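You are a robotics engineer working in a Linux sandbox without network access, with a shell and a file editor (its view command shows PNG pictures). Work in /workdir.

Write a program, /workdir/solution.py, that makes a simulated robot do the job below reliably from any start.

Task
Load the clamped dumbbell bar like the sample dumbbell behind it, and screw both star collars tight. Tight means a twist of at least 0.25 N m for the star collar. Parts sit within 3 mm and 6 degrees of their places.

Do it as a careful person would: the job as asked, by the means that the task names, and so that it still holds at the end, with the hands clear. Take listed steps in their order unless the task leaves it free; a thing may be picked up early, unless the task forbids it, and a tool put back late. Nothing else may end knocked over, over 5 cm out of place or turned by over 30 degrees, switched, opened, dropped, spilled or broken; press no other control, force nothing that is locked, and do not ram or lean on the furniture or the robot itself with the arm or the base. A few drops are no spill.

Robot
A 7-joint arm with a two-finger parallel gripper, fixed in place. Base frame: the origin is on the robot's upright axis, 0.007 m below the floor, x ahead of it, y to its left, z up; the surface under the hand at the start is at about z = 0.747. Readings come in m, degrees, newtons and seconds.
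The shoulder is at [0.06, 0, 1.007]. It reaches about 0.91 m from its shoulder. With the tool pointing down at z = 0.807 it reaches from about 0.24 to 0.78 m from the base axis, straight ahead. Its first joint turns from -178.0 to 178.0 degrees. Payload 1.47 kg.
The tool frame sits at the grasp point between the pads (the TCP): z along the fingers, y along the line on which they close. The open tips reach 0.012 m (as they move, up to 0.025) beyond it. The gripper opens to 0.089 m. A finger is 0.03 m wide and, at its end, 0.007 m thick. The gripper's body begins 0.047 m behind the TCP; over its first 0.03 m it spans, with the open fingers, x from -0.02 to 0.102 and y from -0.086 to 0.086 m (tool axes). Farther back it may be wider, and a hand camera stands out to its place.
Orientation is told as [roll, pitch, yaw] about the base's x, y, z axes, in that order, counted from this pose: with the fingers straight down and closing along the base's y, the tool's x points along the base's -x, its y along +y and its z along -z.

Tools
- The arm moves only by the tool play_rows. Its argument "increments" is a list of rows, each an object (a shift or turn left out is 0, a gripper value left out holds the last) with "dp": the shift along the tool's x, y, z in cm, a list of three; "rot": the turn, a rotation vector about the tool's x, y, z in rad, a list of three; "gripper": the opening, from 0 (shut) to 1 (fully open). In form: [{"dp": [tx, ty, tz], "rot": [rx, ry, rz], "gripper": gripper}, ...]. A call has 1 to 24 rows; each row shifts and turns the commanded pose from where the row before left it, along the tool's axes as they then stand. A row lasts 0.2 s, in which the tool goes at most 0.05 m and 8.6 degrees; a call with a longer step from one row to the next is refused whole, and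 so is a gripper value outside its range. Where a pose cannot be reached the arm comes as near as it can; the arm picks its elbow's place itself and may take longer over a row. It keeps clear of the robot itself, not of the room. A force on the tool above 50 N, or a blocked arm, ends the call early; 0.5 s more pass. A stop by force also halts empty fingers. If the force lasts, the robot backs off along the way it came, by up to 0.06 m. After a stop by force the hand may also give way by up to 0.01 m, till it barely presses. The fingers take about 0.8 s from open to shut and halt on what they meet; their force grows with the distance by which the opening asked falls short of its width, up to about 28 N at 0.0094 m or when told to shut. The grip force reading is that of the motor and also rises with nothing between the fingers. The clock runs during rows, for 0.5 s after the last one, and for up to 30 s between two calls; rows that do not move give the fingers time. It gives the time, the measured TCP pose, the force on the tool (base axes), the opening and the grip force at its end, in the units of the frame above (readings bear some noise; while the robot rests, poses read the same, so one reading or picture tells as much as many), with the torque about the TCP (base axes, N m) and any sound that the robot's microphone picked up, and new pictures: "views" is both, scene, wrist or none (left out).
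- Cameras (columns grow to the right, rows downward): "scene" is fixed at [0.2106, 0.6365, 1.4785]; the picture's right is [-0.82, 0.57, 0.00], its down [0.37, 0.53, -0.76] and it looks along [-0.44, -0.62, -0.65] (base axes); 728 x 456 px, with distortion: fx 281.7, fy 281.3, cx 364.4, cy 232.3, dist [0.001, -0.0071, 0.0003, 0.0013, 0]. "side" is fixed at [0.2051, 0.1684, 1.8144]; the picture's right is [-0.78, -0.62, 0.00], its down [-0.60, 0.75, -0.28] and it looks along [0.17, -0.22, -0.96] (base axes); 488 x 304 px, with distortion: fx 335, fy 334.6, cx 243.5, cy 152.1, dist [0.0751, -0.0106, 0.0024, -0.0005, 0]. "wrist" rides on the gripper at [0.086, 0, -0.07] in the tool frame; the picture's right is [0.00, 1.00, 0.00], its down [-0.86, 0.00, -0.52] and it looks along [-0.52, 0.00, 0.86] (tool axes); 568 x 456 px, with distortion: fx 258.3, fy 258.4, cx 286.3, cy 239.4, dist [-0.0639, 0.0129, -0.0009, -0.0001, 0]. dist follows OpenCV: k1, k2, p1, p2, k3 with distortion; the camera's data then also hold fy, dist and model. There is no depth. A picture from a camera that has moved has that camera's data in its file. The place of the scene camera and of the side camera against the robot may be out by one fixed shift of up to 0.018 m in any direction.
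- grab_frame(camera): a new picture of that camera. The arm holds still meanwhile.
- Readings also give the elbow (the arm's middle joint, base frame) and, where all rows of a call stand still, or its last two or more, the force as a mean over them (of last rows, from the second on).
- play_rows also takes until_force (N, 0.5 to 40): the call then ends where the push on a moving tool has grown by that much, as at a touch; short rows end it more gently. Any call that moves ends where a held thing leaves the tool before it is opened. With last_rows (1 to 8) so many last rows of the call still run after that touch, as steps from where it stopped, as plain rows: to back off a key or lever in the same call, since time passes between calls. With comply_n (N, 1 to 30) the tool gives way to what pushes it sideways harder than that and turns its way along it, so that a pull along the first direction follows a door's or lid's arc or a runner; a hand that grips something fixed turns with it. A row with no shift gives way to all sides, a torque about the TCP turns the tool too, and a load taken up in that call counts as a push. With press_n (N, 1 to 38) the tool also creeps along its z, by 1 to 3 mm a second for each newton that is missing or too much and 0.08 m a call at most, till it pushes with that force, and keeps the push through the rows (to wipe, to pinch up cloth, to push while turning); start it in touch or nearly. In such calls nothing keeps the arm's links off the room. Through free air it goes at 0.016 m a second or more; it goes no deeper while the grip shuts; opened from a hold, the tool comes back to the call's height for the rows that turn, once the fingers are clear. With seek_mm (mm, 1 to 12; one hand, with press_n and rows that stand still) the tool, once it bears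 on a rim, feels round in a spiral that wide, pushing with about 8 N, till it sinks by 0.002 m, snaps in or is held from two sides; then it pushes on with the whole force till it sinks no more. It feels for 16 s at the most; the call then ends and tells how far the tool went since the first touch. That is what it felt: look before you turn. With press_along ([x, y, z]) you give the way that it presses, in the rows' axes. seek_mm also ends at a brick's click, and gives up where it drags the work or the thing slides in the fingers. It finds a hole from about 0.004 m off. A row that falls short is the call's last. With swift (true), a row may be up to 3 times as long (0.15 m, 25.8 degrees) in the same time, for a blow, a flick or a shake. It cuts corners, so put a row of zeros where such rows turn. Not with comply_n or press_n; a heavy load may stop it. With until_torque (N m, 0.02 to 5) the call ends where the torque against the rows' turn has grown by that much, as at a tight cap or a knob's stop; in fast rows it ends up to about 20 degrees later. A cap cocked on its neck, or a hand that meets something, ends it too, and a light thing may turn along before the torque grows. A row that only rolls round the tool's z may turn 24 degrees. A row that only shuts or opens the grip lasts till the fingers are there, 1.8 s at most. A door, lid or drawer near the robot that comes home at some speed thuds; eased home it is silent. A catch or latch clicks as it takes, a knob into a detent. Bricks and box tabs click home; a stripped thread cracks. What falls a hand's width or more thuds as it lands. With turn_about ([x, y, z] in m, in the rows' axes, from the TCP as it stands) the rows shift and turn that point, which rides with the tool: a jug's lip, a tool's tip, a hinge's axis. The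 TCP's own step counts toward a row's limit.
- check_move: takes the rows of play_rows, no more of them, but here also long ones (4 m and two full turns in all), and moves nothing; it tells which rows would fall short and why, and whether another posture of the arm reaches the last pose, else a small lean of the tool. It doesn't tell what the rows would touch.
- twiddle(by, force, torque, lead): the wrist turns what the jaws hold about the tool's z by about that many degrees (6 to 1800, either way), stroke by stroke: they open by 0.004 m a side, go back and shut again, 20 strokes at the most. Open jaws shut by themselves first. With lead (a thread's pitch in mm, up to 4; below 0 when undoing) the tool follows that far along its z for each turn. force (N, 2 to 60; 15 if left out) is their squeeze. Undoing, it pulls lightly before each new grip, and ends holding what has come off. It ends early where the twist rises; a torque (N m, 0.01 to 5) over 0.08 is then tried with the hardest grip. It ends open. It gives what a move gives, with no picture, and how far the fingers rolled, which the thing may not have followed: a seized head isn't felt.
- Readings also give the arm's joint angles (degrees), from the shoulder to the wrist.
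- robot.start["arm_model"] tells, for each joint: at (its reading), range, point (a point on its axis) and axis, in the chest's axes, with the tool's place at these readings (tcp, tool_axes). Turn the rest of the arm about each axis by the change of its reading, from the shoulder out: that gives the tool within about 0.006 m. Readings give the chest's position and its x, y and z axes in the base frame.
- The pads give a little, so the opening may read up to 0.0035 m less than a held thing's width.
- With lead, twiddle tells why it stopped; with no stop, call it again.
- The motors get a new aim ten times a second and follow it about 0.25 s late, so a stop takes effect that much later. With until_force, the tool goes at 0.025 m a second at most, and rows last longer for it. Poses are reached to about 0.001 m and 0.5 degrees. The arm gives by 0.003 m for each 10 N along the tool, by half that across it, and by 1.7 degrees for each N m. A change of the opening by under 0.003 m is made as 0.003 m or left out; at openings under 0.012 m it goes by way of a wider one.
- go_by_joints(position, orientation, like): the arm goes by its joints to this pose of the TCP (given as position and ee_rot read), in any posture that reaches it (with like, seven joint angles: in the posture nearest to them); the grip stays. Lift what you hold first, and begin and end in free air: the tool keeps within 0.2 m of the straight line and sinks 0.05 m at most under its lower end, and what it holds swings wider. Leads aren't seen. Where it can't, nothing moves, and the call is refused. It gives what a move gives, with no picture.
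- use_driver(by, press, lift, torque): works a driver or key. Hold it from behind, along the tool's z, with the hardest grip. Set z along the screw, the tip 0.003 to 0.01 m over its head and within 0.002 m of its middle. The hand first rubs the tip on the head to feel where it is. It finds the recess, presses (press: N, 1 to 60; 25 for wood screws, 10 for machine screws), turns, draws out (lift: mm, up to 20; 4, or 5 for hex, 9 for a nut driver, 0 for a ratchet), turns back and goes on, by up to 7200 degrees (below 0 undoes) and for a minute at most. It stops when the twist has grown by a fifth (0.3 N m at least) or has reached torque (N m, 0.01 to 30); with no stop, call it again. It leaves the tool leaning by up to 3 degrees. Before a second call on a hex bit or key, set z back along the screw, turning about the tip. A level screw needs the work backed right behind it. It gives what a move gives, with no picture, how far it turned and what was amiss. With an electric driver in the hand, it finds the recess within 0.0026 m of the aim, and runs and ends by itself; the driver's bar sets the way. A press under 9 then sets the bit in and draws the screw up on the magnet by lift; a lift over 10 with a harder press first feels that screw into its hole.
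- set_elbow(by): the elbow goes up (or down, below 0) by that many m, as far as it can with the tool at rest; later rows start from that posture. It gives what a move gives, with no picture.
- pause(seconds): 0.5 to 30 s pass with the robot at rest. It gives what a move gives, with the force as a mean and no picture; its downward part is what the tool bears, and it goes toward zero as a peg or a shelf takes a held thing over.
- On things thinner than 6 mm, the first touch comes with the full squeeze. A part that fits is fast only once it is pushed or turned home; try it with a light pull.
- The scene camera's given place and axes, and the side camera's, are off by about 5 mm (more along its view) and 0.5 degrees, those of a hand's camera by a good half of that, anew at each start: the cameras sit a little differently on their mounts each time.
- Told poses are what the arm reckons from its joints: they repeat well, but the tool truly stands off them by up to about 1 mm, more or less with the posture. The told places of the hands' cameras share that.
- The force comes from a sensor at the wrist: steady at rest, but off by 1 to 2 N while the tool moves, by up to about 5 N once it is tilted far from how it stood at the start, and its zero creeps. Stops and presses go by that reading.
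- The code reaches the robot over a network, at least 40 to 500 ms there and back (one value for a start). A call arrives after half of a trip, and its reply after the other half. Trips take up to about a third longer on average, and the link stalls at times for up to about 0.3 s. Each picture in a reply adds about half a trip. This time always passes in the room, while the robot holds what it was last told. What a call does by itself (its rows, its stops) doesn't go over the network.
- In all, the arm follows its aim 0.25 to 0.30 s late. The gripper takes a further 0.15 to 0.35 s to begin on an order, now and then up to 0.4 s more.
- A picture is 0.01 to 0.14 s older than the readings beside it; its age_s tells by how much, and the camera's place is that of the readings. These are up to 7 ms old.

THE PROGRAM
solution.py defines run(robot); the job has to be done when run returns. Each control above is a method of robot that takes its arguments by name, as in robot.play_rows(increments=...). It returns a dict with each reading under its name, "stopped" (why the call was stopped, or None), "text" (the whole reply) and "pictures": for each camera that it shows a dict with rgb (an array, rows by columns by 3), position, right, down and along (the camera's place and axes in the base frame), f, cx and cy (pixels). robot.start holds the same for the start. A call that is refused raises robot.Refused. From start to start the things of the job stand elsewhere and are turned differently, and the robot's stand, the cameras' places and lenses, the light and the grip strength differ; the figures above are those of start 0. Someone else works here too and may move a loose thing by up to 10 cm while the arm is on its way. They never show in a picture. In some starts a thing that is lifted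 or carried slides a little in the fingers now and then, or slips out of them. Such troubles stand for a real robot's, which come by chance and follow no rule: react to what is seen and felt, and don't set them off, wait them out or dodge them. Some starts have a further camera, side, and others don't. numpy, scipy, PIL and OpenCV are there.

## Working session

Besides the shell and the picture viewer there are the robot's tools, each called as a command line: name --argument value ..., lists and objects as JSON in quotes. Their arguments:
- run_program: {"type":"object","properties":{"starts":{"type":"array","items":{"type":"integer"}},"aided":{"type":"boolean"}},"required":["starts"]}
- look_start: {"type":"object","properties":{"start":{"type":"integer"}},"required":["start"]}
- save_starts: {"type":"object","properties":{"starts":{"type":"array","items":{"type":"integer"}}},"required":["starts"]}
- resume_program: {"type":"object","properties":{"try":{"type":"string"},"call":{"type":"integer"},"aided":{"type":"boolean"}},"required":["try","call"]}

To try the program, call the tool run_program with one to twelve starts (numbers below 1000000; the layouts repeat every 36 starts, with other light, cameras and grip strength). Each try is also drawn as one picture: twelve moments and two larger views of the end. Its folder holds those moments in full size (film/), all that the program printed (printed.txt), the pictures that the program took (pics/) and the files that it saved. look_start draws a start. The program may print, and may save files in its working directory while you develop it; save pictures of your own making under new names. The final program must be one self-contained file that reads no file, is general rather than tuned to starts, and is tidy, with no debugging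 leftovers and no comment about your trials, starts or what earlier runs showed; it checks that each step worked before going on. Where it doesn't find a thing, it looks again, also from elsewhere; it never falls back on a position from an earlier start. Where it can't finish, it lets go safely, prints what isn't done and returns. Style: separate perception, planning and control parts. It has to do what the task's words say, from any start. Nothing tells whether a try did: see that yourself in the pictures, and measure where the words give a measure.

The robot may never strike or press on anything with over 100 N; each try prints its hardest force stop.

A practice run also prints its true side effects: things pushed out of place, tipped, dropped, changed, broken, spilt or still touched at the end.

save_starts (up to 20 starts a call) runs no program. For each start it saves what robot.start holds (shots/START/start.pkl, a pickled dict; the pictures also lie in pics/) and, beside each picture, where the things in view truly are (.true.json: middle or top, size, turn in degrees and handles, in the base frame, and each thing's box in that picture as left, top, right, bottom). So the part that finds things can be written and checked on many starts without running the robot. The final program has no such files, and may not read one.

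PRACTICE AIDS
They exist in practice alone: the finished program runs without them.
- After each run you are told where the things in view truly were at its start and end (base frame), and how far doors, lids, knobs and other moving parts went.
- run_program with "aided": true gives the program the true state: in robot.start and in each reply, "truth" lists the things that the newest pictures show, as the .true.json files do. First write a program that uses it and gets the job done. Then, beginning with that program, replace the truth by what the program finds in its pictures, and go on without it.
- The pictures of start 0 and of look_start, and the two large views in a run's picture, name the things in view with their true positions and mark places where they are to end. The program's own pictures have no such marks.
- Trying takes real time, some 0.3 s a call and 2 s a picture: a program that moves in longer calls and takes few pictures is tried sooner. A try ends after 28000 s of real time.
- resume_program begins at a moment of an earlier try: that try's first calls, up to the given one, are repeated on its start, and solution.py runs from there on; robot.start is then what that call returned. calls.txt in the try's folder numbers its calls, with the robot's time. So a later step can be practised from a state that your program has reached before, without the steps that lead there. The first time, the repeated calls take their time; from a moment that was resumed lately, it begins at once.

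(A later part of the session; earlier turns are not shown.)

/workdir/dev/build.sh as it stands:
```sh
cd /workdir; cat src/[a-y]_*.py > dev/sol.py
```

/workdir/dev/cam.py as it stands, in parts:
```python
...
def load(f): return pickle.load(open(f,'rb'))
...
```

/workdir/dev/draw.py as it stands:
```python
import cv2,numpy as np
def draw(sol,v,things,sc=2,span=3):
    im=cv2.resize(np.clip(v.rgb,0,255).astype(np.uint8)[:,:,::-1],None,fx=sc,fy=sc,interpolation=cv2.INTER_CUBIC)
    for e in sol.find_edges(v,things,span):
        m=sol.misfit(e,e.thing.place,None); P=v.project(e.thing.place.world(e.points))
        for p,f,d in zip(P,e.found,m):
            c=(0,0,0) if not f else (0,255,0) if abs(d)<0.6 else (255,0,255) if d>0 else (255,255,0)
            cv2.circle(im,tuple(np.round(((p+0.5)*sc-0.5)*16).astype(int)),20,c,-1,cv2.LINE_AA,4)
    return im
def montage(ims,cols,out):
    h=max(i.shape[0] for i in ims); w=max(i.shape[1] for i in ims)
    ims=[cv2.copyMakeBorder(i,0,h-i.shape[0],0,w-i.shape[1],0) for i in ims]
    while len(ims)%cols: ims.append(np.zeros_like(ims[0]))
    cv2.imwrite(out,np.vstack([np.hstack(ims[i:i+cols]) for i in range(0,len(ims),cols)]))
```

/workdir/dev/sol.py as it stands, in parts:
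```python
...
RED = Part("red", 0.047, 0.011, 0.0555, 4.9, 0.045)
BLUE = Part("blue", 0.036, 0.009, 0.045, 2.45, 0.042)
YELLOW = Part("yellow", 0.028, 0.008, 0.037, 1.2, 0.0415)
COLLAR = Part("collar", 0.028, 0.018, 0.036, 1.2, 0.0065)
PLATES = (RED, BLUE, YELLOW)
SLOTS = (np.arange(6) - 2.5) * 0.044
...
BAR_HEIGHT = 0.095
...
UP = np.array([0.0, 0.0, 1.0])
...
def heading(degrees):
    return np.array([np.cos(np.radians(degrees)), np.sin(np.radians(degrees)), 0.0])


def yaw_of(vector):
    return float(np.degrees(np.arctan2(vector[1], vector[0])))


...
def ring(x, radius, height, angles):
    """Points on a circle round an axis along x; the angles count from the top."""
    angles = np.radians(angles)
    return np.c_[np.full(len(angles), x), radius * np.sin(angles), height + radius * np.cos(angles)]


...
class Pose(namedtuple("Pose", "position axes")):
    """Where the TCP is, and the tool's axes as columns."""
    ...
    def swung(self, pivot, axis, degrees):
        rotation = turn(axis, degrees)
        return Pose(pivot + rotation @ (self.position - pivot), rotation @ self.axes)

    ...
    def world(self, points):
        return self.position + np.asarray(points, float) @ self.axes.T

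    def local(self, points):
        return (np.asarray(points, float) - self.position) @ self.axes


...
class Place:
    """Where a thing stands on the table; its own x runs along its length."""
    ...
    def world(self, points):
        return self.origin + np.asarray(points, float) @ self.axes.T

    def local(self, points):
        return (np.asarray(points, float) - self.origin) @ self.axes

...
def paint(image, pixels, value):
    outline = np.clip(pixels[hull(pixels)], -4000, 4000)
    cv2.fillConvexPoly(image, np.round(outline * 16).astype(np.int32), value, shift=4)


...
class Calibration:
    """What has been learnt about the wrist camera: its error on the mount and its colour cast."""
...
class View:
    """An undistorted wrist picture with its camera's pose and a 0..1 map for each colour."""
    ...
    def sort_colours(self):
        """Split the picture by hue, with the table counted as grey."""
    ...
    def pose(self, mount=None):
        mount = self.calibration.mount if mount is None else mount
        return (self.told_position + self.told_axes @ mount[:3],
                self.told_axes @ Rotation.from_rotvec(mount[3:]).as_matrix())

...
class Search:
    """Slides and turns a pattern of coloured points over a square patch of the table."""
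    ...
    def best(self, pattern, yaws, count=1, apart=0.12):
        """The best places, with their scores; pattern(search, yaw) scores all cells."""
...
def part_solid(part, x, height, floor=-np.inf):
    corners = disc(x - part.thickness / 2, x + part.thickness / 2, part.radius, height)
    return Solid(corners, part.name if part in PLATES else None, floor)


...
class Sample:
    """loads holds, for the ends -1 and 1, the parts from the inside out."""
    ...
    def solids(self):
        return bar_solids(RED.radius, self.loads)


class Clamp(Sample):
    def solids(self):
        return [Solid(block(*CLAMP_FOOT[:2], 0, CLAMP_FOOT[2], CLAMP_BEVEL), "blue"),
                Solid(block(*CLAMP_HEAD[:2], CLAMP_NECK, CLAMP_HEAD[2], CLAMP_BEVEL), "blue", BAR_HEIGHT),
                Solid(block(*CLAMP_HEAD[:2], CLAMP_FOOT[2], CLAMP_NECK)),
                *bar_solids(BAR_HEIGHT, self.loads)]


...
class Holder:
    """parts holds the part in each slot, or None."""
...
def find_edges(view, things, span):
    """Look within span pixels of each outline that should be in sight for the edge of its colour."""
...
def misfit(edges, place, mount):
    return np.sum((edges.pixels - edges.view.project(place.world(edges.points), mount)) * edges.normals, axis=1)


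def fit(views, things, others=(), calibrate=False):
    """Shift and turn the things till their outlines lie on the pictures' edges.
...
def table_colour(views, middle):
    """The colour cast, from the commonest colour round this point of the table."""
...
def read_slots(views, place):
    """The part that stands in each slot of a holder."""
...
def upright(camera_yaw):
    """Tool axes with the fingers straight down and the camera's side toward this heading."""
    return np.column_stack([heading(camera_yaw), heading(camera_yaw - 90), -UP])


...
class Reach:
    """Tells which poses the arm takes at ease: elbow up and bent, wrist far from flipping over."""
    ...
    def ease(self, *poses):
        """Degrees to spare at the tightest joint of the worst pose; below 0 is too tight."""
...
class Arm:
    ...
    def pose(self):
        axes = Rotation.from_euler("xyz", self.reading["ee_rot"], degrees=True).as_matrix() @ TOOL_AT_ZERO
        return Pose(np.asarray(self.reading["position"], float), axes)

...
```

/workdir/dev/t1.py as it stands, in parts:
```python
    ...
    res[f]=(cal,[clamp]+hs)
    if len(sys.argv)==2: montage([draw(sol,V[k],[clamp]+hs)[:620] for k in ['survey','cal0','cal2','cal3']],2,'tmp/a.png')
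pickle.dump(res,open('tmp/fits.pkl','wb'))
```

```bash
cd /workdir && sed -i 's/^CLAMP_HEAD = .*/CLAMP_HEAD = (0.024, 0.031, 0.120)/; s/^CLAMP_FOOT = .*/CLAMP_FOOT = (0.055, 0.050, 0.008)/' src/a_head.py; python - <<'E'
import pickle,glob
for f in sorted(glob.glob('runs/010*/shots.pkl')):
    s=pickle.load(open(f,'rb'))['start']; print(f,s['position'],s['joint angles'])
E
cut -c1-220 runs/008_start23/printed.txt | head -60; cut -c1-260 runs/005_start23/printed.txt | head -30; tail -12 runs/007_start23/printed.txt | cut -c1-200
```

```text
runs/010_start37/shots.pkl [0.3913, -0.0174, 1.063] [81.4, -61.9, -48.0, 123.9, -42.3, 103.1, -137.8]
runs/010_start39/shots.pkl [0.3791, 0.3698, 1.1151] [46.8, 2.9, 2.5, 89.2, -0.1, 87.8, -130.6]
runs/010_start42/shots.pkl [0.377, 0.1054, 1.0697] [69.0, -37.6, -36.1, 125.5, -21.1, 86.5, -139.7]
runs/010_start44/shots.pkl [0.2059, 0.2928, 1.1387] [63.4, -27.2, 0.1, 114.4, 0.0, 92.7, -116.5]
runs/010_start48/shots.pkl [0.4161, 0.3351, 1.049] [41.5, 1.8, 1.8, 101.4, -0.1, 76.8, -136.7]
runs/010_start56/shots.pkl [0.357, 0.1145, 1.0517] [61.7, -37.7, -29.7, 131.2, -17.7, 83.1, -140.3]
first    t=174 at [152.9  -3.7   7.3] err [ 0.  -0.3  0.3] [-0.  -0.2 -0.1] F [ 0.3 -0.3  0. ] T [ 0.04 -0.12  0.03] w 49.9 ff 28.1 
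regrip   t=178 at [152.5   4.3   6.2] err [-0.3 -0.  -0.3] [-0.1  0.1 -0. ] F [0.  3.3 0.2] T [-0.01  0.04  0.  ] w 49.9 ff 27.8 
[44.4, 59.7, 20.2, 49.8, -4.2, 106.1, 112.9]
turn0    t=181 at [151.4  -3.4   6.6] err [-0.5 -0.  -0.4] [-0.1 -0.1  0.1] F [-0.4  4.3  0.1] T [-0.02 -0.01  0.02] w 49.9 ff 27.0 
[49.4, 14.6, 8.7, 129.0, -36.7, 17.0, 143.2]
regrip   t=187 at [151.7   4.2   6. ] err [-0.1 -0.1 -0.5] [-0.   0.1 -0.1] F [-0.3  0.7  0.4] T [-0.04  0.04 -0.03] w 49.9 ff 28.0 
[44.9, 59.6, 18.8, 49.8, -3.1, 106.2, 112.4]
turn1    t=189 at [150.9  -3.2   6.6] err [ 0.   0.2 -0.4] [ 0.1 -0.1  0.1] F [0.6 2.7 0. ] T [0.   0.13 0.04] w 49.9 ff 27.6 
[48.1, 14.7, 9.8, 128.9, -36.8, 17.2, 143.0]
regrip   t=194 at [150.8   4.8   7.1] err [-0.1  0.4  0.6] [-0.1  0.1 -0.2] F [2.1 5.  0.3] T [-0.01 -0.02  0.01] w 49.9 ff 27.6 
[44.6, 59.6, 19.4, 49.7, -3.6, 106.3, 112.5]
turn2    t=197 at [150.1  -3.7   7.7] err [ 0.2 -0.3  0.7] [-0.  -0.1 -0. ] F [ 1.7 -0.3  0.1] T [-0.   -0.03  0.01] w 49.9 ff 27.3 
[49.8, 14.3, 8.0, 129.2, -35.9, 17.0, 142.4]
turn3    t=204 at [149.1  -3.8   7.9] err [ 0.2 -0.4  0.9] [ 0.2 -0.2 -0.1] F [ 0.9 -0.1  0. ] T [ 0.01 -0.04 -0.03] w 49.9 ff 27.5 
turn4    t=212 at [147.8  -4.2   8.3] err [-0.  -0.8  1.3] [ 0.3 -0.1 -0. ] F [ 0.3 -1.3  0.8] T [ 0.01 -0.05 -0.01] w 49.9 ff 27.8 
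turn5    t=219 at [147.4  -4.    8.4] err [ 0.6 -0.6  1.4] [ 0.1 -0.1 -0. ] F [ 0.4 -1.7  0.7] T [0.03 0.02 0.  ] w 49.9 ff 27.4 
regrip   t=224 at [148.1   5.1   7.4] err [1.2 0.7 0.9] [-0.3  0.2 -0.2] F [1.8 4.1 0.4] T [-0.07  0.01 -0.01] w 49.9 ff 27.9 
[45.0, 58.8, 17.7, 50.6, -2.4, 105.8, 111.7]
turn6    t=227 at [147.1  -4.4   8.4] err [ 1.2 -0.9  1.4] [-0.1  0.  -0. ] F [2.8 1.5 0.1] T [-0.03 -0.08 -0.01] w 49.9 ff 27.4 
[48.9, 14.0, 8.6, 129.6, -36.0, 16.7, 142.2]
turn7    t=234 at [145.3  -4.1   8.4] err [ 0.4 -0.7  1.4] [ 0.2  0.  -0. ] F [ 0.3 -0.7  0. ] T [-0.    0.07  0.01] w 49.9 ff 27.4 
turn8    t=242 at [144.9  -4.3   9. ] err [ 1.  -0.9  2. ] [ 0.2 -0.2 -0.1] F [ 0.4 -1.6  0.2] T [ 0.02  0.01 -0.01] w 49.9 ff 27.5 
turn9    t=249 at [143.9  -4.6   9.4] err [ 1.  -1.2  2.4] [ 0.2 -0.2 -0.1] F [-0.5 -1.9  1. ] T [0.09 0.02 0.  ] w 49.9 ff 27.9 
turn10   t=256 at [143.3  -4.8   9.6] err [ 1.4 -1.4  2.6] [-0.  -0.1 -0.1] F [-0.2 -1.9  0.6] T [ 0.02  0.01 -0.02] w 49.9 ff 27.3 
turn11   t=264 at [142.2  -4.7   9.9] err [ 1.3 -1.3  2.9] [ 0.2 -0.1 -0.1] F [-0.2 -2.   0.4] T [0.   0.08 0.  ] w 49.9 ff 27.5 
regrip   t=269 at [142.5   6.2   9.3] err [1.6 1.9 2.8] [-0.4  0.1 -0.1] F [1.7 8.5 0.4] T [-0.16  0.21  0.01] w 49.7 ff 28.2 
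[44.7, 58.4, 17.3, 50.9, -2.4, 105.9, 111.1]
turn12   t=272 at [141.5  -4.8  10.3] err [ 1.6 -1.3  3.3] [ 0.  0. -0.] F [-0.4 -1.6  0.2] T [ 0.03  0.19 -0.02] w 49.7 ff 27.4 
[50.6, 13.2, 6.4, 130.4, -33.7, 16.3, 139.9]
turn13   t=279 at [140.7  -5.1  10.1] err [ 1.8 -1.7  3.1] [-0.1  0.  -0.1] F [ 0.1 -2.2  0.1] T [ 0.   -0.02  0.  ] w 49.7 ff 27.8 
turn14   t=286 at [140.   -5.   10.6] err [ 2.1 -1.6  3.6] [ 0.1 -0.1 -0.1] F [-0.7 -2.   0.5] T [0.03 0.03 0.02] w 49.7 ff 27.9 
turn15   t=294 at [139.1  -5.3  11. ] err [ 2.2 -1.9  4. ] [ 0.   0.  -0.1] F [-1.5 -2.9  0.7] T [ 0.01 -0.02  0.02] w 49.7 ff 27.7 
turn16   t=302 at [138.1  -5.2  11. ] err [ 2.3 -1.8  4. ] [ 0.2 -0.1 -0.1] F [-2.4 -3.1  1.4] T [0.07 0.08 0.08] w 49.7 ff 27.5 
turn17   t=309 at [138.4  -0.3  13. ] err [3.6 3.1 6. ] [23.1  0.  -0.1] F [-0.2 -0.6  0.4] T [-0.2   0.01  0.  ] w 49.7 ff 28.1 ['stopped in row 6: the torque grew by the amount asked; the commanded pose is now the meas
time_s: 308.7
position: [0.3556, 0.4555, 0.848]
ee_rot: [-0.8, -0.1, 127.4]
wrist_force: [-0.4, -0.5, 0.4]
torque: [0.13, -0.15, 0.0]
width: 0.0497
finger_force: 28.1
joint angles: [41.1, 22.1, 17.4, 110.0, -8.9, 48.4, 115.7]
elbow: [0.168, 0.1149, 1.2601]
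joints allow a turn about the tool's z of: [70.0, -320.0]
chest position: [-0.0002, 0.0, 1.007]
chest axes: [[1.0, 0.0, 0.0], [0.0, 1.0, 0.0], [0.0, 0.0, 1.0]]
stopped in row 6: the torque grew by the amount asked; the commanded pose is now the measured one
wait     t=310 at [138.4  -0.3  13. ] err [3.6 3.1 6. ] [23.1  0.1 -0.1] F [-0.4 -1.   0.4] T [-0.2   0.03 -0.01] w 49.7 ff 27.9 
[ 0.79652992  0.60459911 -0.        ] [0.79652992 0.60459911 0.        ]
time_s: 3.6
position: [0.3592, 0.2826, 1.0374]
ee_rot: [0.0, 0.1, -142.8]
wrist_force: [0.0, 0.3, 0.2]
torque: [-0.03, 0.0, -0.02]
width: 0.0888
finger_force: 0.0
joint angles: [37.8, -13.2, 5.0, 119.2, 1.2, 73.8, 5.2]
elbow: [0.0441, -0.0061, 1.3039]
chest position: [-0.0002, 0.0, 1.007]
chest axes: [[1.0, 0.0, 0.0], [0.0, 1.0, 0.0], [0.0, 0.0, 1.0]]
t=5.2 err mm [-0.8 -0.6 -0.4] deg [-0.2 -0.3 -0. ] F [0.2, 0.0, 0.1] T [0.0, 0.01, 0.02] w 0.0888 [38.4, -17.4, 4.6, 144.7, -4.9, 22.3, 10.2]
pause  t 6.5 [0.4086, 0.3194, 0.9816] [0.1, 30.7, -142.9] F [0.0, 0.0, -0.1] T [0.01, 0.0, 0.0] w 0.0888 0.1
t=8.6 err mm [0.4 0.7 1. ] deg [-0.   0.2  0. ] F [0.1, 0.1, 0.4] T [-0.01, 0.01, -0.01] w 0.0888 [38.8, 15.7, 3.4, 94.7, -1.0, 69.4, 5.2]
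pause  t 9.9 [0.4733, 0.3691, 0.9817] [0.0, 0.3, -142.8] F [0.0, 0.0, 0.0] T [0.0, 0.0, 0.0] w 0.0888 0.0
t=14.0 err mm [-0.4  0.1 -0.2] deg [0.14 0.   0.15] F [0.0, 0.3, 0.0] T [-0.02, 0.0, -0.03] w 0.0888 [75.2, -34.5, -38.4, 161.4, -137.7, 21.0, 123.9]
pause  t 15.3 [0.3569, 0.2792, 0.9462] [-0.3, 60.0, -143.1] F [0.0, 0.2, -0.3] T [0.02, -0.02, -0.02] w 0.0888 0.1
t=19.0 err mm [-0.6  0.  -0.7] deg [ 0.23 -0.2  -0.1 ] F [0.3, 0.0, -0.1] T [0.01, 0.03, 0.01] w 0.0888 [61.8, 48.3, -58.3, 64.1, -126.3, -90.6, 74.0]
pause  t 20.3 [0.437, 0.3469, 0.987] [0.0, 15.0, -62.8] F [-0.1, 0.0, 0.0] T [0.0, -0.01, -0.01] w 0.0888 0.1
t=24.5 err mm [-2.5  2.1  0.3] deg [ 11.81   0.17 -44.61] F [0.0, 0.1, 0.0] T [-0.01, 0.0, 0.01] w 0.0888 [85.5, 72.7, -108.2, 81.4, -104.3, -94.7, 175.4]
pause  t 25.8 [0.4395, 0.3414, 0.9874] [0.1, 15.1, -176.5] F [0.1, 0.0, 0.0] T [-0.01, 0.01, 0.0] w 0.0888 0.0
camera side 1.0000000000000002
t=30.3 err mm [ 0.8  0.3 -0.6] deg [-0.1 -0.1  0.1] F [0.0, 0.1, 0.1] T [0.0, -0.01, 0.0] w 0.0453 [76.4, 61.8, -67.9, 51.9, -125.3, -91.6, 82.5]
pause  t 31.6 [0.3699, 0.4344, 0.9363] [0.1, -0.1, -53.1] F [0.0, 0.0, 0.1] T [0.0, 0.0, 0.0] w 0.0453 0.1
pause  t 32.9 [0.3699, 0.4344, 0.9363] [0.1, -0.1, -53.1] F [-0.1, 0.0, 0.2] T [0.0, -0.02, 0.0] w 0.0453 0.1
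t=34.3 err mm [-0.2 -0.3  0.1] deg [ 0.2  0.1 -0.2] F [-0.1, -0.1, 0.3] T [0.02, -0.01, 0.0] w 0.0453 [80.4, 65.0, -64.7, 64.4, -123.7, -80.6, 77.2]
pause  t 35.6 [0.3691, 0.4337, 0.8491] [-0.2, 0.1, -52.6] F [0.0, -0.1, 0.2] T [0.01, -0.01, 0.0] w 0.0453 0.1
grip 0 t 37.7 w 0.0244 ff 27.7 F [4.5, 5.1, 0.2] T [0.24, -0.57, -0.2]
pause bar grip t 39.1 [0.3712, 0.4352, 0.8492] [0.2, 0.1, -52.6] F [5.7, 5.4, 0.1] T [0.18, -0.1, -0.1] w 0.0244 28.3
back     t=178 at [152.5   4.3   7.6] err [0.5 0.6 1.1] [-0.6  0.1 -0. ] F [1.9 1.  1. ] T [-0.33  0.02  0.03] w 55.7 ff 26.9 
back     t=179 at [152.2   5.4   6.3] err [0.2 0.1 1. ] [-4.8  0.  -0. ] F [ 1.5 -2.3  3.1] T [-0.41 -0.04 -0.01] w 55.7 ff 26.4 ['out of reach, approached as far as the arm can: row 2 (row 2: the arm
[48.2, 72.2, 19.7, 27.2, -4.3, 119.8, 112.6]
fwd      t=181 at [152.2   3.3   7.1] err [ 0.4 -0.4  0.6] [-4.6  0.4  0.1] F [1.8 1.3 2.8] T [-0.03  0.2   0.06] w 55.7 ff 26.1 
fwd      t=182 at [152.    1.2   8. ] err [ 0.5 -0.8  0.8] [-4.6  0.3  0.1] F [2.  1.9 0.5] T [-0.01  0.22  0.27] w 55.7 ff 25.9 
fwd      t=184 at [151.8  -0.8   7.6] err [ 0.5 -0.8  0.1] [-4.4 -0.2  0. ] F [0.9 2.2 0.6] T [ 0.02 -0.02  0.26] w 55.7 ff 26.4 
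fwd      t=185 at [151.4  -2.9   7.4] err [ 0.4 -1.   0.2] [-4.3 -0.3 -0.1] F [ 1.6  3.1 -0.4] T [-0.01 -0.12  0.23] w 55.7 ff 26.2 
fwd      t=186 at [151.2  -4.9   6.3] err [ 0.4 -1.2 -0.2] [-4.1 -0.1 -0.1] F [1.  0.4 0.2] T [ 0.   -0.04  0.07] w 55.7 ff 26.0 
[77.8, 15.2, -23.3, 131.3, -65.3, 5.6, 173.4]
pull     t=188 at [151.2  -4.9   6.3] err [-0.6 -1.2 -0.2] [-4.1 -0.1 -0.1] F [-2.1  1.7 -0.1] T [-0.01 -0.05  0.1 ] w 55.7 ff 26.1 
pull     t=190 at [151.2  -4.9   6.3] err [-1.6 -1.2 -0.2] [-4.1 -0.1 -0.1] F [-3.6  0.9  0.5] T [ 0.   -0.02  0.15] w 55.7 ff 25.6 
pull     t=191 at [151.2  -4.9   6.3] err [-2.6 -1.2 -0.2] [-4.1 -0.2 -0.2] F [-3.5  0.8  0.4] T [-0.01 -0.03  0.14] w 55.7 ff 26.1 
```

```bash
cd /workdir && sh dev/build.sh; cat > dev/t3.py <<'E'
import sys,pickle,json; sys.path.insert(0,'dev')
from sol import *
np.set_printoptions(suppress=True,linewidth=200,precision=0)
reach=Reach(pickle.load(open('shots/6/start.pkl','rb')))
for r,skew in [(0.47,-10),(0.47,10),(0.55,-20),(0.55,0),(0.62,-15),(0.62,0),(0.68,-12),(0.68,0)]:
  for side in (-1,1):
    pl=Place(np.array([0.06+r,0,0.742]),90+skew); u=side*pl.along; c=pl.world([side*0.14,0,BAR_HEIGHT])
    out=[]
    for cam in (1,-1):
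      for lam in (0,15,30,60):
        base=Pose(c+0.007*UP,upright(yaw_of(cam*u))).swung(c,np.cross(UP,u),lam)
        ax=-pl.along
        ok=[a for a in range(-80,81,4) if reach.ease(base.swung(c,ax,a))>=0]
        runs=[[x[1] for x in g] for k,g in groupby(enumerate(ok),lambda x:x[1]-4*x[0])]
        b=max(runs,key=len) if runs else [0]
        out.append('%s%d:%4d..%3d'%('out' if cam>0 else 'in',lam,b[0],b[-1]))
    print(r,'%3d %2d'%(skew,side),'r=%.2f'%np.hypot(*(c-reach.shoulder)[:2]),' | '.join(out))
E
python dev/t3.py
```

```text
0.47 -10 -1 r=0.47 out0: -56.. 20 | out15: -56.. 32 | out30: -60.. 36 | out60: -80.. 80 | in0: -56.. 20 | in15: -56.. 28 | in30: -60.. 24 | in60: -80.. 16
0.47 -10  1 r=0.51 out0: -48.. 32 | out15: -40.. 40 | out30: -36.. 52 | out60: -28.. 80 | in0: -48.. 28 | in15: -40.. 24 | in30: -36.. 20 | in60: -28.. 20
0.47  10 -1 r=0.51 out0: -48.. 32 | out15: -40.. 40 | out30: -36.. 52 | out60: -28.. 80 | in0: -48.. 28 | in15: -40.. 24 | in30: -36.. 20 | in60: -28.. 20
0.47  10  1 r=0.47 out0: -56.. 20 | out15: -56.. 32 | out30: -60.. 36 | out60: -80.. 80 | in0: -56.. 20 | in15: -56.. 28 | in30: -60.. 24 | in60: -80.. 16
0.55 -20 -1 r=0.52 out0: -44.. 20 | out15: -44.. 28 | out30: -48.. 28 | out60: -80.. 40 | in0: -44.. 20 | in15: -44.. 28 | in30: -48.. 28 | in60: -80.. 20
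0.55 -20  1 r=0.61 out0: -24.. 40 | out15: -16.. 48 | out30:  -4.. 64 | out60:  36.. 80 | in0: -24.. 28 | in15: -16.. 24 | in30:  -4.. 24 | in60:   0..  0
0.55   0 -1 r=0.57 out0: -32.. 24 | out15: -28.. 36 | out30: -24.. 44 | out60: -20.. 80 | in0: -32.. 24 | in15: -28.. 28 | in30: -24.. 28 | in60: -20.. 24
0.55   0  1 r=0.57 out0: -32.. 24 | out15: -28.. 36 | out30: -24.. 44 | out60: -20.. 80 | in0: -32.. 24 | in15: -28.. 28 | in30: -24.. 28 | in60: -20.. 24
0.62 -15 -1 r=0.60 out0: -24.. 24 | out15: -24.. 32 | out30: -24.. 32 | out60: -36.. 44 | in0: -24.. 24 | in15: -24.. 32 | in30: -24.. 32 | in60: -36.. 24
0.62 -15  1 r=0.67 out0:  -8.. 40 | out15:   0.. 48 | out30:   8.. 60 | out60:   0..  0 | in0:  -8.. 32 | in15:   0.. 32 | in30:   8.. 32 | in60:   0..  0
0.62   0 -1 r=0.64 out0: -16.. 28 | out15: -12.. 40 | out30:  -8.. 44 | out60:   4.. 72 | in0: -16.. 28 | in15: -12.. 32 | in30:  -8.. 32 | in60:   4.. 32
0.62   0  1 r=0.64 out0: -16.. 28 | out15: -12.. 40 | out30:  -8.. 44 | out60:   4.. 72 | in0: -16.. 28 | in15: -12.. 32 | in30:  -8.. 32 | in60:   4.. 32
0.68 -12 -1 r=0.67 out0:  -8.. 28 | out15:  -8.. 36 | out30:  -8.. 40 | out60:  -4.. 48 | in0:  -8.. 28 | in15:  -8.. 36 | in30:  -8.. 32 | in60:  -4.. 32
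0.68 -12  1 r=0.72 out0:   4.. 44 | out15:  12.. 48 | out30:  24.. 56 | out60:   0..  0 | in0:   4.. 36 | in15:  12.. 36 | in30:  24.. 36 | in60:   0..  0
0.68   0 -1 r=0.69 out0:  -4.. 32 | out15:   0.. 44 | out30:   8.. 48 | out60:  32.. 68 | in0:  -4.. 32 | in15:   0.. 36 | in30:   8.. 36 | in60:  32.. 40
0.68   0  1 r=0.69 out0:  -4.. 32 | out15:   0.. 44 | out30:   8.. 48 | out60:  32.. 68 | in0:  -4.. 32 | in15:   0.. 36 | in30:   8.. 36 | in60:  32.. 40
```

```bash
cd /workdir && cat > dev/t4.py <<'E'
import sys,pickle,json,glob; sys.path.insert(0,'dev')
import sol; from sol import *
np.set_printoptions(suppress=True,linewidth=200,precision=2)
C=json.load(open('dev/clamps.json')); out={}
FULL=[RED,RED,BLUE,BLUE,YELLOW,COLLAR]
for i in range(36):
    s=pickle.load(open(f'shots/{i}/start.pkl','rb')); T={}
    for f in glob.glob(f'shots/{i}/pics/*.true.json'):
        for t in json.load(open(f))['things']: T[t['name'],tuple(t['centre'])]=t
    z=np.mean([k[1][2] for k in T if k[0].startswith('red')])-0.0555
    V={k:View(p,0.0888,Calibration()) for k,p in s['pictures'].items()}
    o=np.array((C[str(i)] if isinstance(C,dict) else C[i])[0]); o[2]=z
    for k,v in V.items():
        if k!='wrist': v.clear[3:-3,3:-3]=1
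        try: v.calibration.table_colour=table_colour([v],o); v.sort_colours()
        except Exception as e: pass
    vs=list(V.values())
    se=Search(vs,o,0.4,0.005); hs=[]
    for sc,p in se.best(holder_pattern,np.arange(0,180,4),2):
        items=sorted([t for t in T.values() if ('weight' in t['name'] or 'collar' in t['name']) and np.all(abs(p.local(t['centre'])[:2])<(0.15,0.04))],key=lambda t:p.local(t['centre'])[0])
        P=np.array([t['centre'] for t in items]); parts=[[q for q in (*PLATES,COLLAR) if q.name in t['name']][0] for t in items]
        yaw=yaw_of(P[-1]-P[0]); idx=[int(np.argmin(abs(SLOTS-x))) for x in p.local(P)[:,0]] if len(P)<6 else list(range(6))
        c=(P-np.outer(SLOTS[idx],heading(yaw))).mean(0); c[2]=z
        pp=read_slots(vs,Place(c,yaw))
        for k,q in zip(idx,parts): pp[k]=q
        hs.append(Holder(Place(c,yaw),pp))
    for k,v in V.items():
        for span in (6,4,3,2):
            E=list(find_edges(v,hs,span)); sc=np.array([0.008 if k!='wrist' else 0.003]*3+[0.008]*3)
            v.calibration.mount=sc*least_squares(lambda x:np.concatenate([misfit(e,e.thing.place,x*sc)[e.found] for e in E]+[x]),v.calibration.mount/sc,loss='cauchy',f_scale=span/4).x
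        v.told_position,v.told_axes=v.pose()
    cal=Calibration()
    for v in vs: v.calibration=cal
    (sc,pl),=Search(vs,o,0.05,0.003).best(clamp_pattern,np.arange(60,170,3)); clamp=Clamp(pl)
    (s2,pl),=Search(vs,pl.world([0,-0.17,0]),0.17,0.004).best(sample_pattern,pl.yaw+np.arange(-45,45,3)); sm=Sample(pl,{-1:FULL[:1],1:FULL[:1]})
    sm.loads={-1:FULL,1:FULL}
    q=fit(vs,[clamp,sm],hs); tr=[np.array(k[1]) for k in T if 'dumbbell' in k[0]]
    print(i,round(sc,2),round(s2,2),np.array(q),1000*clamp.place.origin,round(clamp.place.yaw,1),[''.join(p.name[0] if p else '-' for p in h.parts) for h in hs],1000*(sm.place.origin-tr[0])[:2] if tr else '')
    out[i]=dict(clamp=(clamp.place.origin,clamp.place.yaw),sample=(sm.place.origin,sm.place.yaw),holders=[(h.place.origin,h.place.yaw,[p and p.name for p in h.parts]) for h in hs])
pickle.dump(out,open('dev/layouts.pkl','wb'))
E
python dev/t4.py
```

```text
0 0.56 0.77 [0.95 0.92] [525.14 -94.61 746.5 ] 78.7 ['yrbcrb', 'byrcbr'] 
1 0.51 0.74 [0.93 0.83] [534.09   8.61 744.5 ] 81.4 ['yrbcrb', 'byrcbr'] 
2 0.59 0.94 [0.97 0.89] [454.95 410.77 744.5 ] 130.5 ['byrcbr', 'yrbcrb'] 
3 0.54 0.94 [0.88 0.92] [330.83 617.95 748.5 ] 144.7 ['byrcbr', 'yrbcrb'] 
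4 0.57 0.81 [0.93 0.9 ] [295.4  535.72 736.5 ] 142.2 ['byrcbr', 'yrbcrb'] 
5 0.5 0.88 [0.92 0.89] [550.95 347.03 741.5 ] 124.0 ['yrbcrb', 'byrcbr'] Traceback (most recent call last):
  File "/workdir/dev/t4.py", line 22, in <module>
    yaw=yaw_of(P[-1]-P[0]); idx=[int(np.argmin(abs(SLOTS-x))) for x in p.local(P)[:,0]] if len(P)<6 else list(range(6))
               ~^^^^
IndexError: index -1 is out of bounds for axis 0 with size 0
```

```bash
cd /workdir && python - <<'E'
p='dev/t4.py'; s=open(p).read()
s=s.replace("        P=np.array([t['centre']","        if len(items)<2:\n            hs.append(Holder(p,read_slots(vs,p))); fit(vs[1:2],hs[-1:]); print('weak'); continue\n        P=np.array([t['centre']")
s=s.replace("pickle.dump(out","""R=pickle.load(open('tmp/fits.pkl','rb'))
for f,(cal,th) in R.items():
    i=int(f.split('start')[1].split('/')[0])%36
    S=pickle.load(open(f,'rb'))['shots']
    t=[t for d in S.values() for t in (d['truth']['things'] if isinstance(d['truth'],dict) else d['truth']) if 'dumbbell' in t['name']][0]
    out[i]['clamp']=(th[0].place.origin,th[0].place.yaw); out[i]['sample']=(np.r_[t['centre'][:2],th[0].place.origin[2]],t['yaw'])
    if i!=8: out[i]['holders']=[(h.place.origin,h.place.yaw,[p and p.name for p in h.parts]) for h in th[1:]]
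pickle.dump(out""")
open(p,'w').write(s)
E
python dev/t4.py
cat > dev/t5.py <<'E'
import sys,pickle; sys.path.insert(0,'dev')
from sol import *
from scipy.spatial import ConvexHull
from draw import montage
L=pickle.load(open('dev/layouts.pkl','rb')); N={p.name:p for p in (*PLATES,COLLAR)}; N[None]=None
FULL=[RED,RED,BLUE,BLUE,YELLOW,COLLAR]
def gap(P,place,solid):
    E=ConvexHull(solid.corners).equations; return (place.local(P)@E[:,:3].T+E[:,3]).max(1).min()
ims=[]
for i,l in L.items():
    c=Clamp(Place(*l['clamp'])); sm=Sample(Place(*l['sample']),{-1:FULL,1:FULL}); hs=[Holder(Place(o,y),[N[n] for n in ps]) for o,y,ps in l['holders']]
    out=[]
    for side in (-1,1):
        P=c.place.world(np.vstack([ring(side*x,RED.radius,BAR_HEIGHT,np.arange(0,360,6)) for x in np.arange(0.07,0.1651,0.005)]))
        g=min(gap(P,sm.place,s) for s in sm.solids())
        if g<0.015: out.append((side,'sample',round(1000*g)))
        for h in hs:
            for k,(x,p) in enumerate(zip(SLOTS,h.parts)):
                if p:
                    g=gap(P,h.place,part_solid(p,x,p.stand))
                    if g<0.015: out.append((side,p.name,k,round(1000*g)))
    print(i,out)
    im=np.full((260,380,3),90,np.uint8)
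    for t in [sm]+hs+[c]:
        for s in t.solids():
            q=c.place.local(t.place.world(s.corners)); paint(im,np.c_[190-q[:,0]*430,150+q[:,1]*430],{'red':(0,0,255),'blue':(255,80,0),'yellow':(0,255,255),'wood':(80,140,190),None:(220,220,220)}[s.colour])
    cv2.putText(im,str(i),(5,20),0,0.7,(255,255,255),2); im[:1]=0; im[:,:1]=0; ims.append(im)
montage(ims,6,'tmp/a.png')
E
python dev/t5.py
```

```text
0 0.56 0.77 [0.95 0.92] [525.14 -94.61 746.5 ] 78.7 ['yrbcrb', 'byrcbr'] 
1 0.51 0.74 [0.93 0.83] [534.09   8.61 744.5 ] 81.4 ['yrbcrb', 'byrcbr'] 
2 0.59 0.94 [0.97 0.89] [454.95 410.77 744.5 ] 130.5 ['byrcbr', 'yrbcrb'] 
3 0.54 0.94 [0.88 0.92] [330.83 617.95 748.5 ] 144.7 ['byrcbr', 'yrbcrb'] 
4 0.57 0.81 [0.93 0.9 ] [295.4  535.72 736.5 ] 142.2 ['byrcbr', 'yrbcrb'] 
5 0.5 0.88 [0.92 0.89] [550.95 347.03 741.5 ] 124.0 ['yrbcrb', 'byrcbr'] 
weak
6 0.64 0.69 [0.95 0.79] [600.58 403.63 731.5 ] 124.5 ['byrcbr', 'rrrrrr'] 
7 0.72 0.98 [0.93 0.86] [341.7  513.05 745.5 ] 144.6 ['byrcbr', 'yrbcrb'] 
8 0.63 0.77 [0.99 0.88] [506.55 190.44 732.5 ] 104.0 ['byrcbr', 'yrbcrb'] [-0.72  0.13]
9 0.51 0.91 [0.96 0.95] [357.61 517.11 738.5 ] 143.0 ['byrcbr', 'yrbcrb'] 
10 0.55 0.74 [0.89 0.81] [469.23 501.64 741.5 ] 129.9 ['byrcbr', 'yrbcrb'] 
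11 0.54 0.9 [0.95 0.91] [373.79 419.37 742.5 ] 142.3 ['byrcbr', 'yrbcrb'] [0.07 0.11]
12 0.64 0.8 [0.95 0.92] [380.47 483.11 745.5 ] 141.7 ['byrcbr', 'yrbcrb'] [-1.16  0.84]
13 0.66 0.78 [0.94 0.91] [501.74 367.52 748.5 ] 124.5 ['byrcbr', 'yrbcrb'] 
14 0.67 0.76 [0.97 0.97] [493.11 401.05 736.5 ] 126.4 ['yrbcrb', 'byrcbr'] 
15 0.46 0.7 [0.96 0.8 ] [547.86  78.42 738.5 ] 96.4 ['yrbcrb', 'byrcbr'] 
16 0.49 0.85 [0.94 0.81] [504.55 389.94 738.5 ] 123.6 ['byrcbr', 'yrbcrb'] 
17 0.5 0.92 [0.97 0.83] [427.92 492.9  735.5 ] 138.0 ['byrcbr', 'yrbcrb'] 
18 0.45 0.9 [0.95 0.93] [431.42 389.27 740.5 ] 132.5 ['byrcbr', 'yrbcrb'] 
19 0.68 0.93 [0.98 0.88] [421.   409.84 740.5 ] 123.7 ['yrbcrb', 'byrcbr'] 
20 0.51 0.68 [0.98 0.89] [404.42 381.07 742.5 ] 132.5 ['byrcbr', 'yrbcrb'] 
21 0.67 0.89 [0.96 0.92] [406.  539.4 741.5] 145.3 ['byrcbr', 'yrbcrb'] 
22 0.65 0.92 [0.98 0.91] [325.84 569.45 731.5 ] 143.9 ['yrbcrb', 'byrcbr'] [0.24 0.13]
23 0.57 0.74 [0.94 0.89] [439.95 345.28 739.5 ] 127.5 ['yrbcrb', 'byrcbr'] [ 0.24 -0.41]
24 0.55 0.77 [0.95 0.92] [383.12 497.32 737.5 ] 133.6 ['yrbcrb', 'byrcbr'] 
25 0.64 0.91 [0.94 0.93] [329.58 523.24 746.5 ] 135.8 ['byrcbr', 'yrbcrb'] 
26 0.62 0.84 [0.97 0.95] [515.31 367.83 748.5 ] 126.1 ['byrcbr', 'yrbcrb'] 
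27 0.41 0.81 [0.96 0.88] [607.44 310.19 749.5 ] 120.7 ['yrbcrb', 'byrcbr'] 
28 0.53 0.92 [0.97 0.9 ] [473.41 517.09 738.5 ] 125.8 ['byrcbr', 'yrbcrb'] 
29 0.63 0.73 [0.94 0.93] [556.13 294.99 747.5 ] 121.2 ['yrbcrb', 'byrcbr'] 
30 0.68 0.88 [0.95 0.92] [465.44 440.21 739.5 ] 127.9 ['yrbcrb', 'byrcbr'] [-0.3   0.25]
31 0.64 0.77 [0.96 0.85] [322.55 483.52 742.5 ] 136.6 ['yrbcrb', 'byrcbr'] 
32 0.5 0.78 [0.97 0.78] [376.23 501.43 742.5 ] 143.0 ['byrcbr', 'yrbcrb'] 
33 0.56 0.87 [0.96 0.87] [436.56 450.07 744.5 ] 137.5 ['byrcbr', 'yrbcrb'] 
34 0.65 0.86 [0.96 0.94] [354.49 505.86 737.5 ] 146.2 ['byrcbr', 'yrbcrb'] 
35 0.53 0.95 [0.94 0.89] [365.43 451.11 735.5 ] 139.6 ['byrcbr', 'yrbcrb'] [-0.52 -0.75]
0 []
1 []
2 []
3 []
4 [(-1, 'red', 1, 7)]
5 []
6 [(-1, 'sample', -6), (1, 'blue', 0, -3)]
7 []
8 [(-1, 'sample', 15)]
9 []
10 [(-1, 'blue', 5, 1), (1, 'blue', 0, -2), (1, 'red', 2, 15)]
11 []
12 [(-1, 'sample', 0), (-1, 'red', 4, -5), (-1, 'blue', 5, -3)]
13 [(1, 'sample', 11)]
14 []
15 []
16 [(-1, 'red', 4, 14), (1, 'red', 2, 2)]
17 [(-1, 'blue', 5, -4), (1, 'blue', 0, -3)]
18 [(-1, 'red', 1, 14)]
19 [(1, 'red', 2, 15)]
20 [(1, 'blue', 0, -4), (1, 'yellow', 1, 1), (1, 'red', 2, 11)]
21 [(-1, 'sample', 5)]
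22 []
23 []
24 [(-1, 'red', 4, 10)]
25 []
26 [(-1, 'red', 4, 11), (-1, 'blue', 5, 14)]
27 []
28 []
29 []
30 [(-1, 'blue', 5, -4)]
31 []
32 [(1, 'red', 2, 10)]
33 [(-1, 'red', 4, 8), (-1, 'blue', 5, -4)]
34 []
35 []
```

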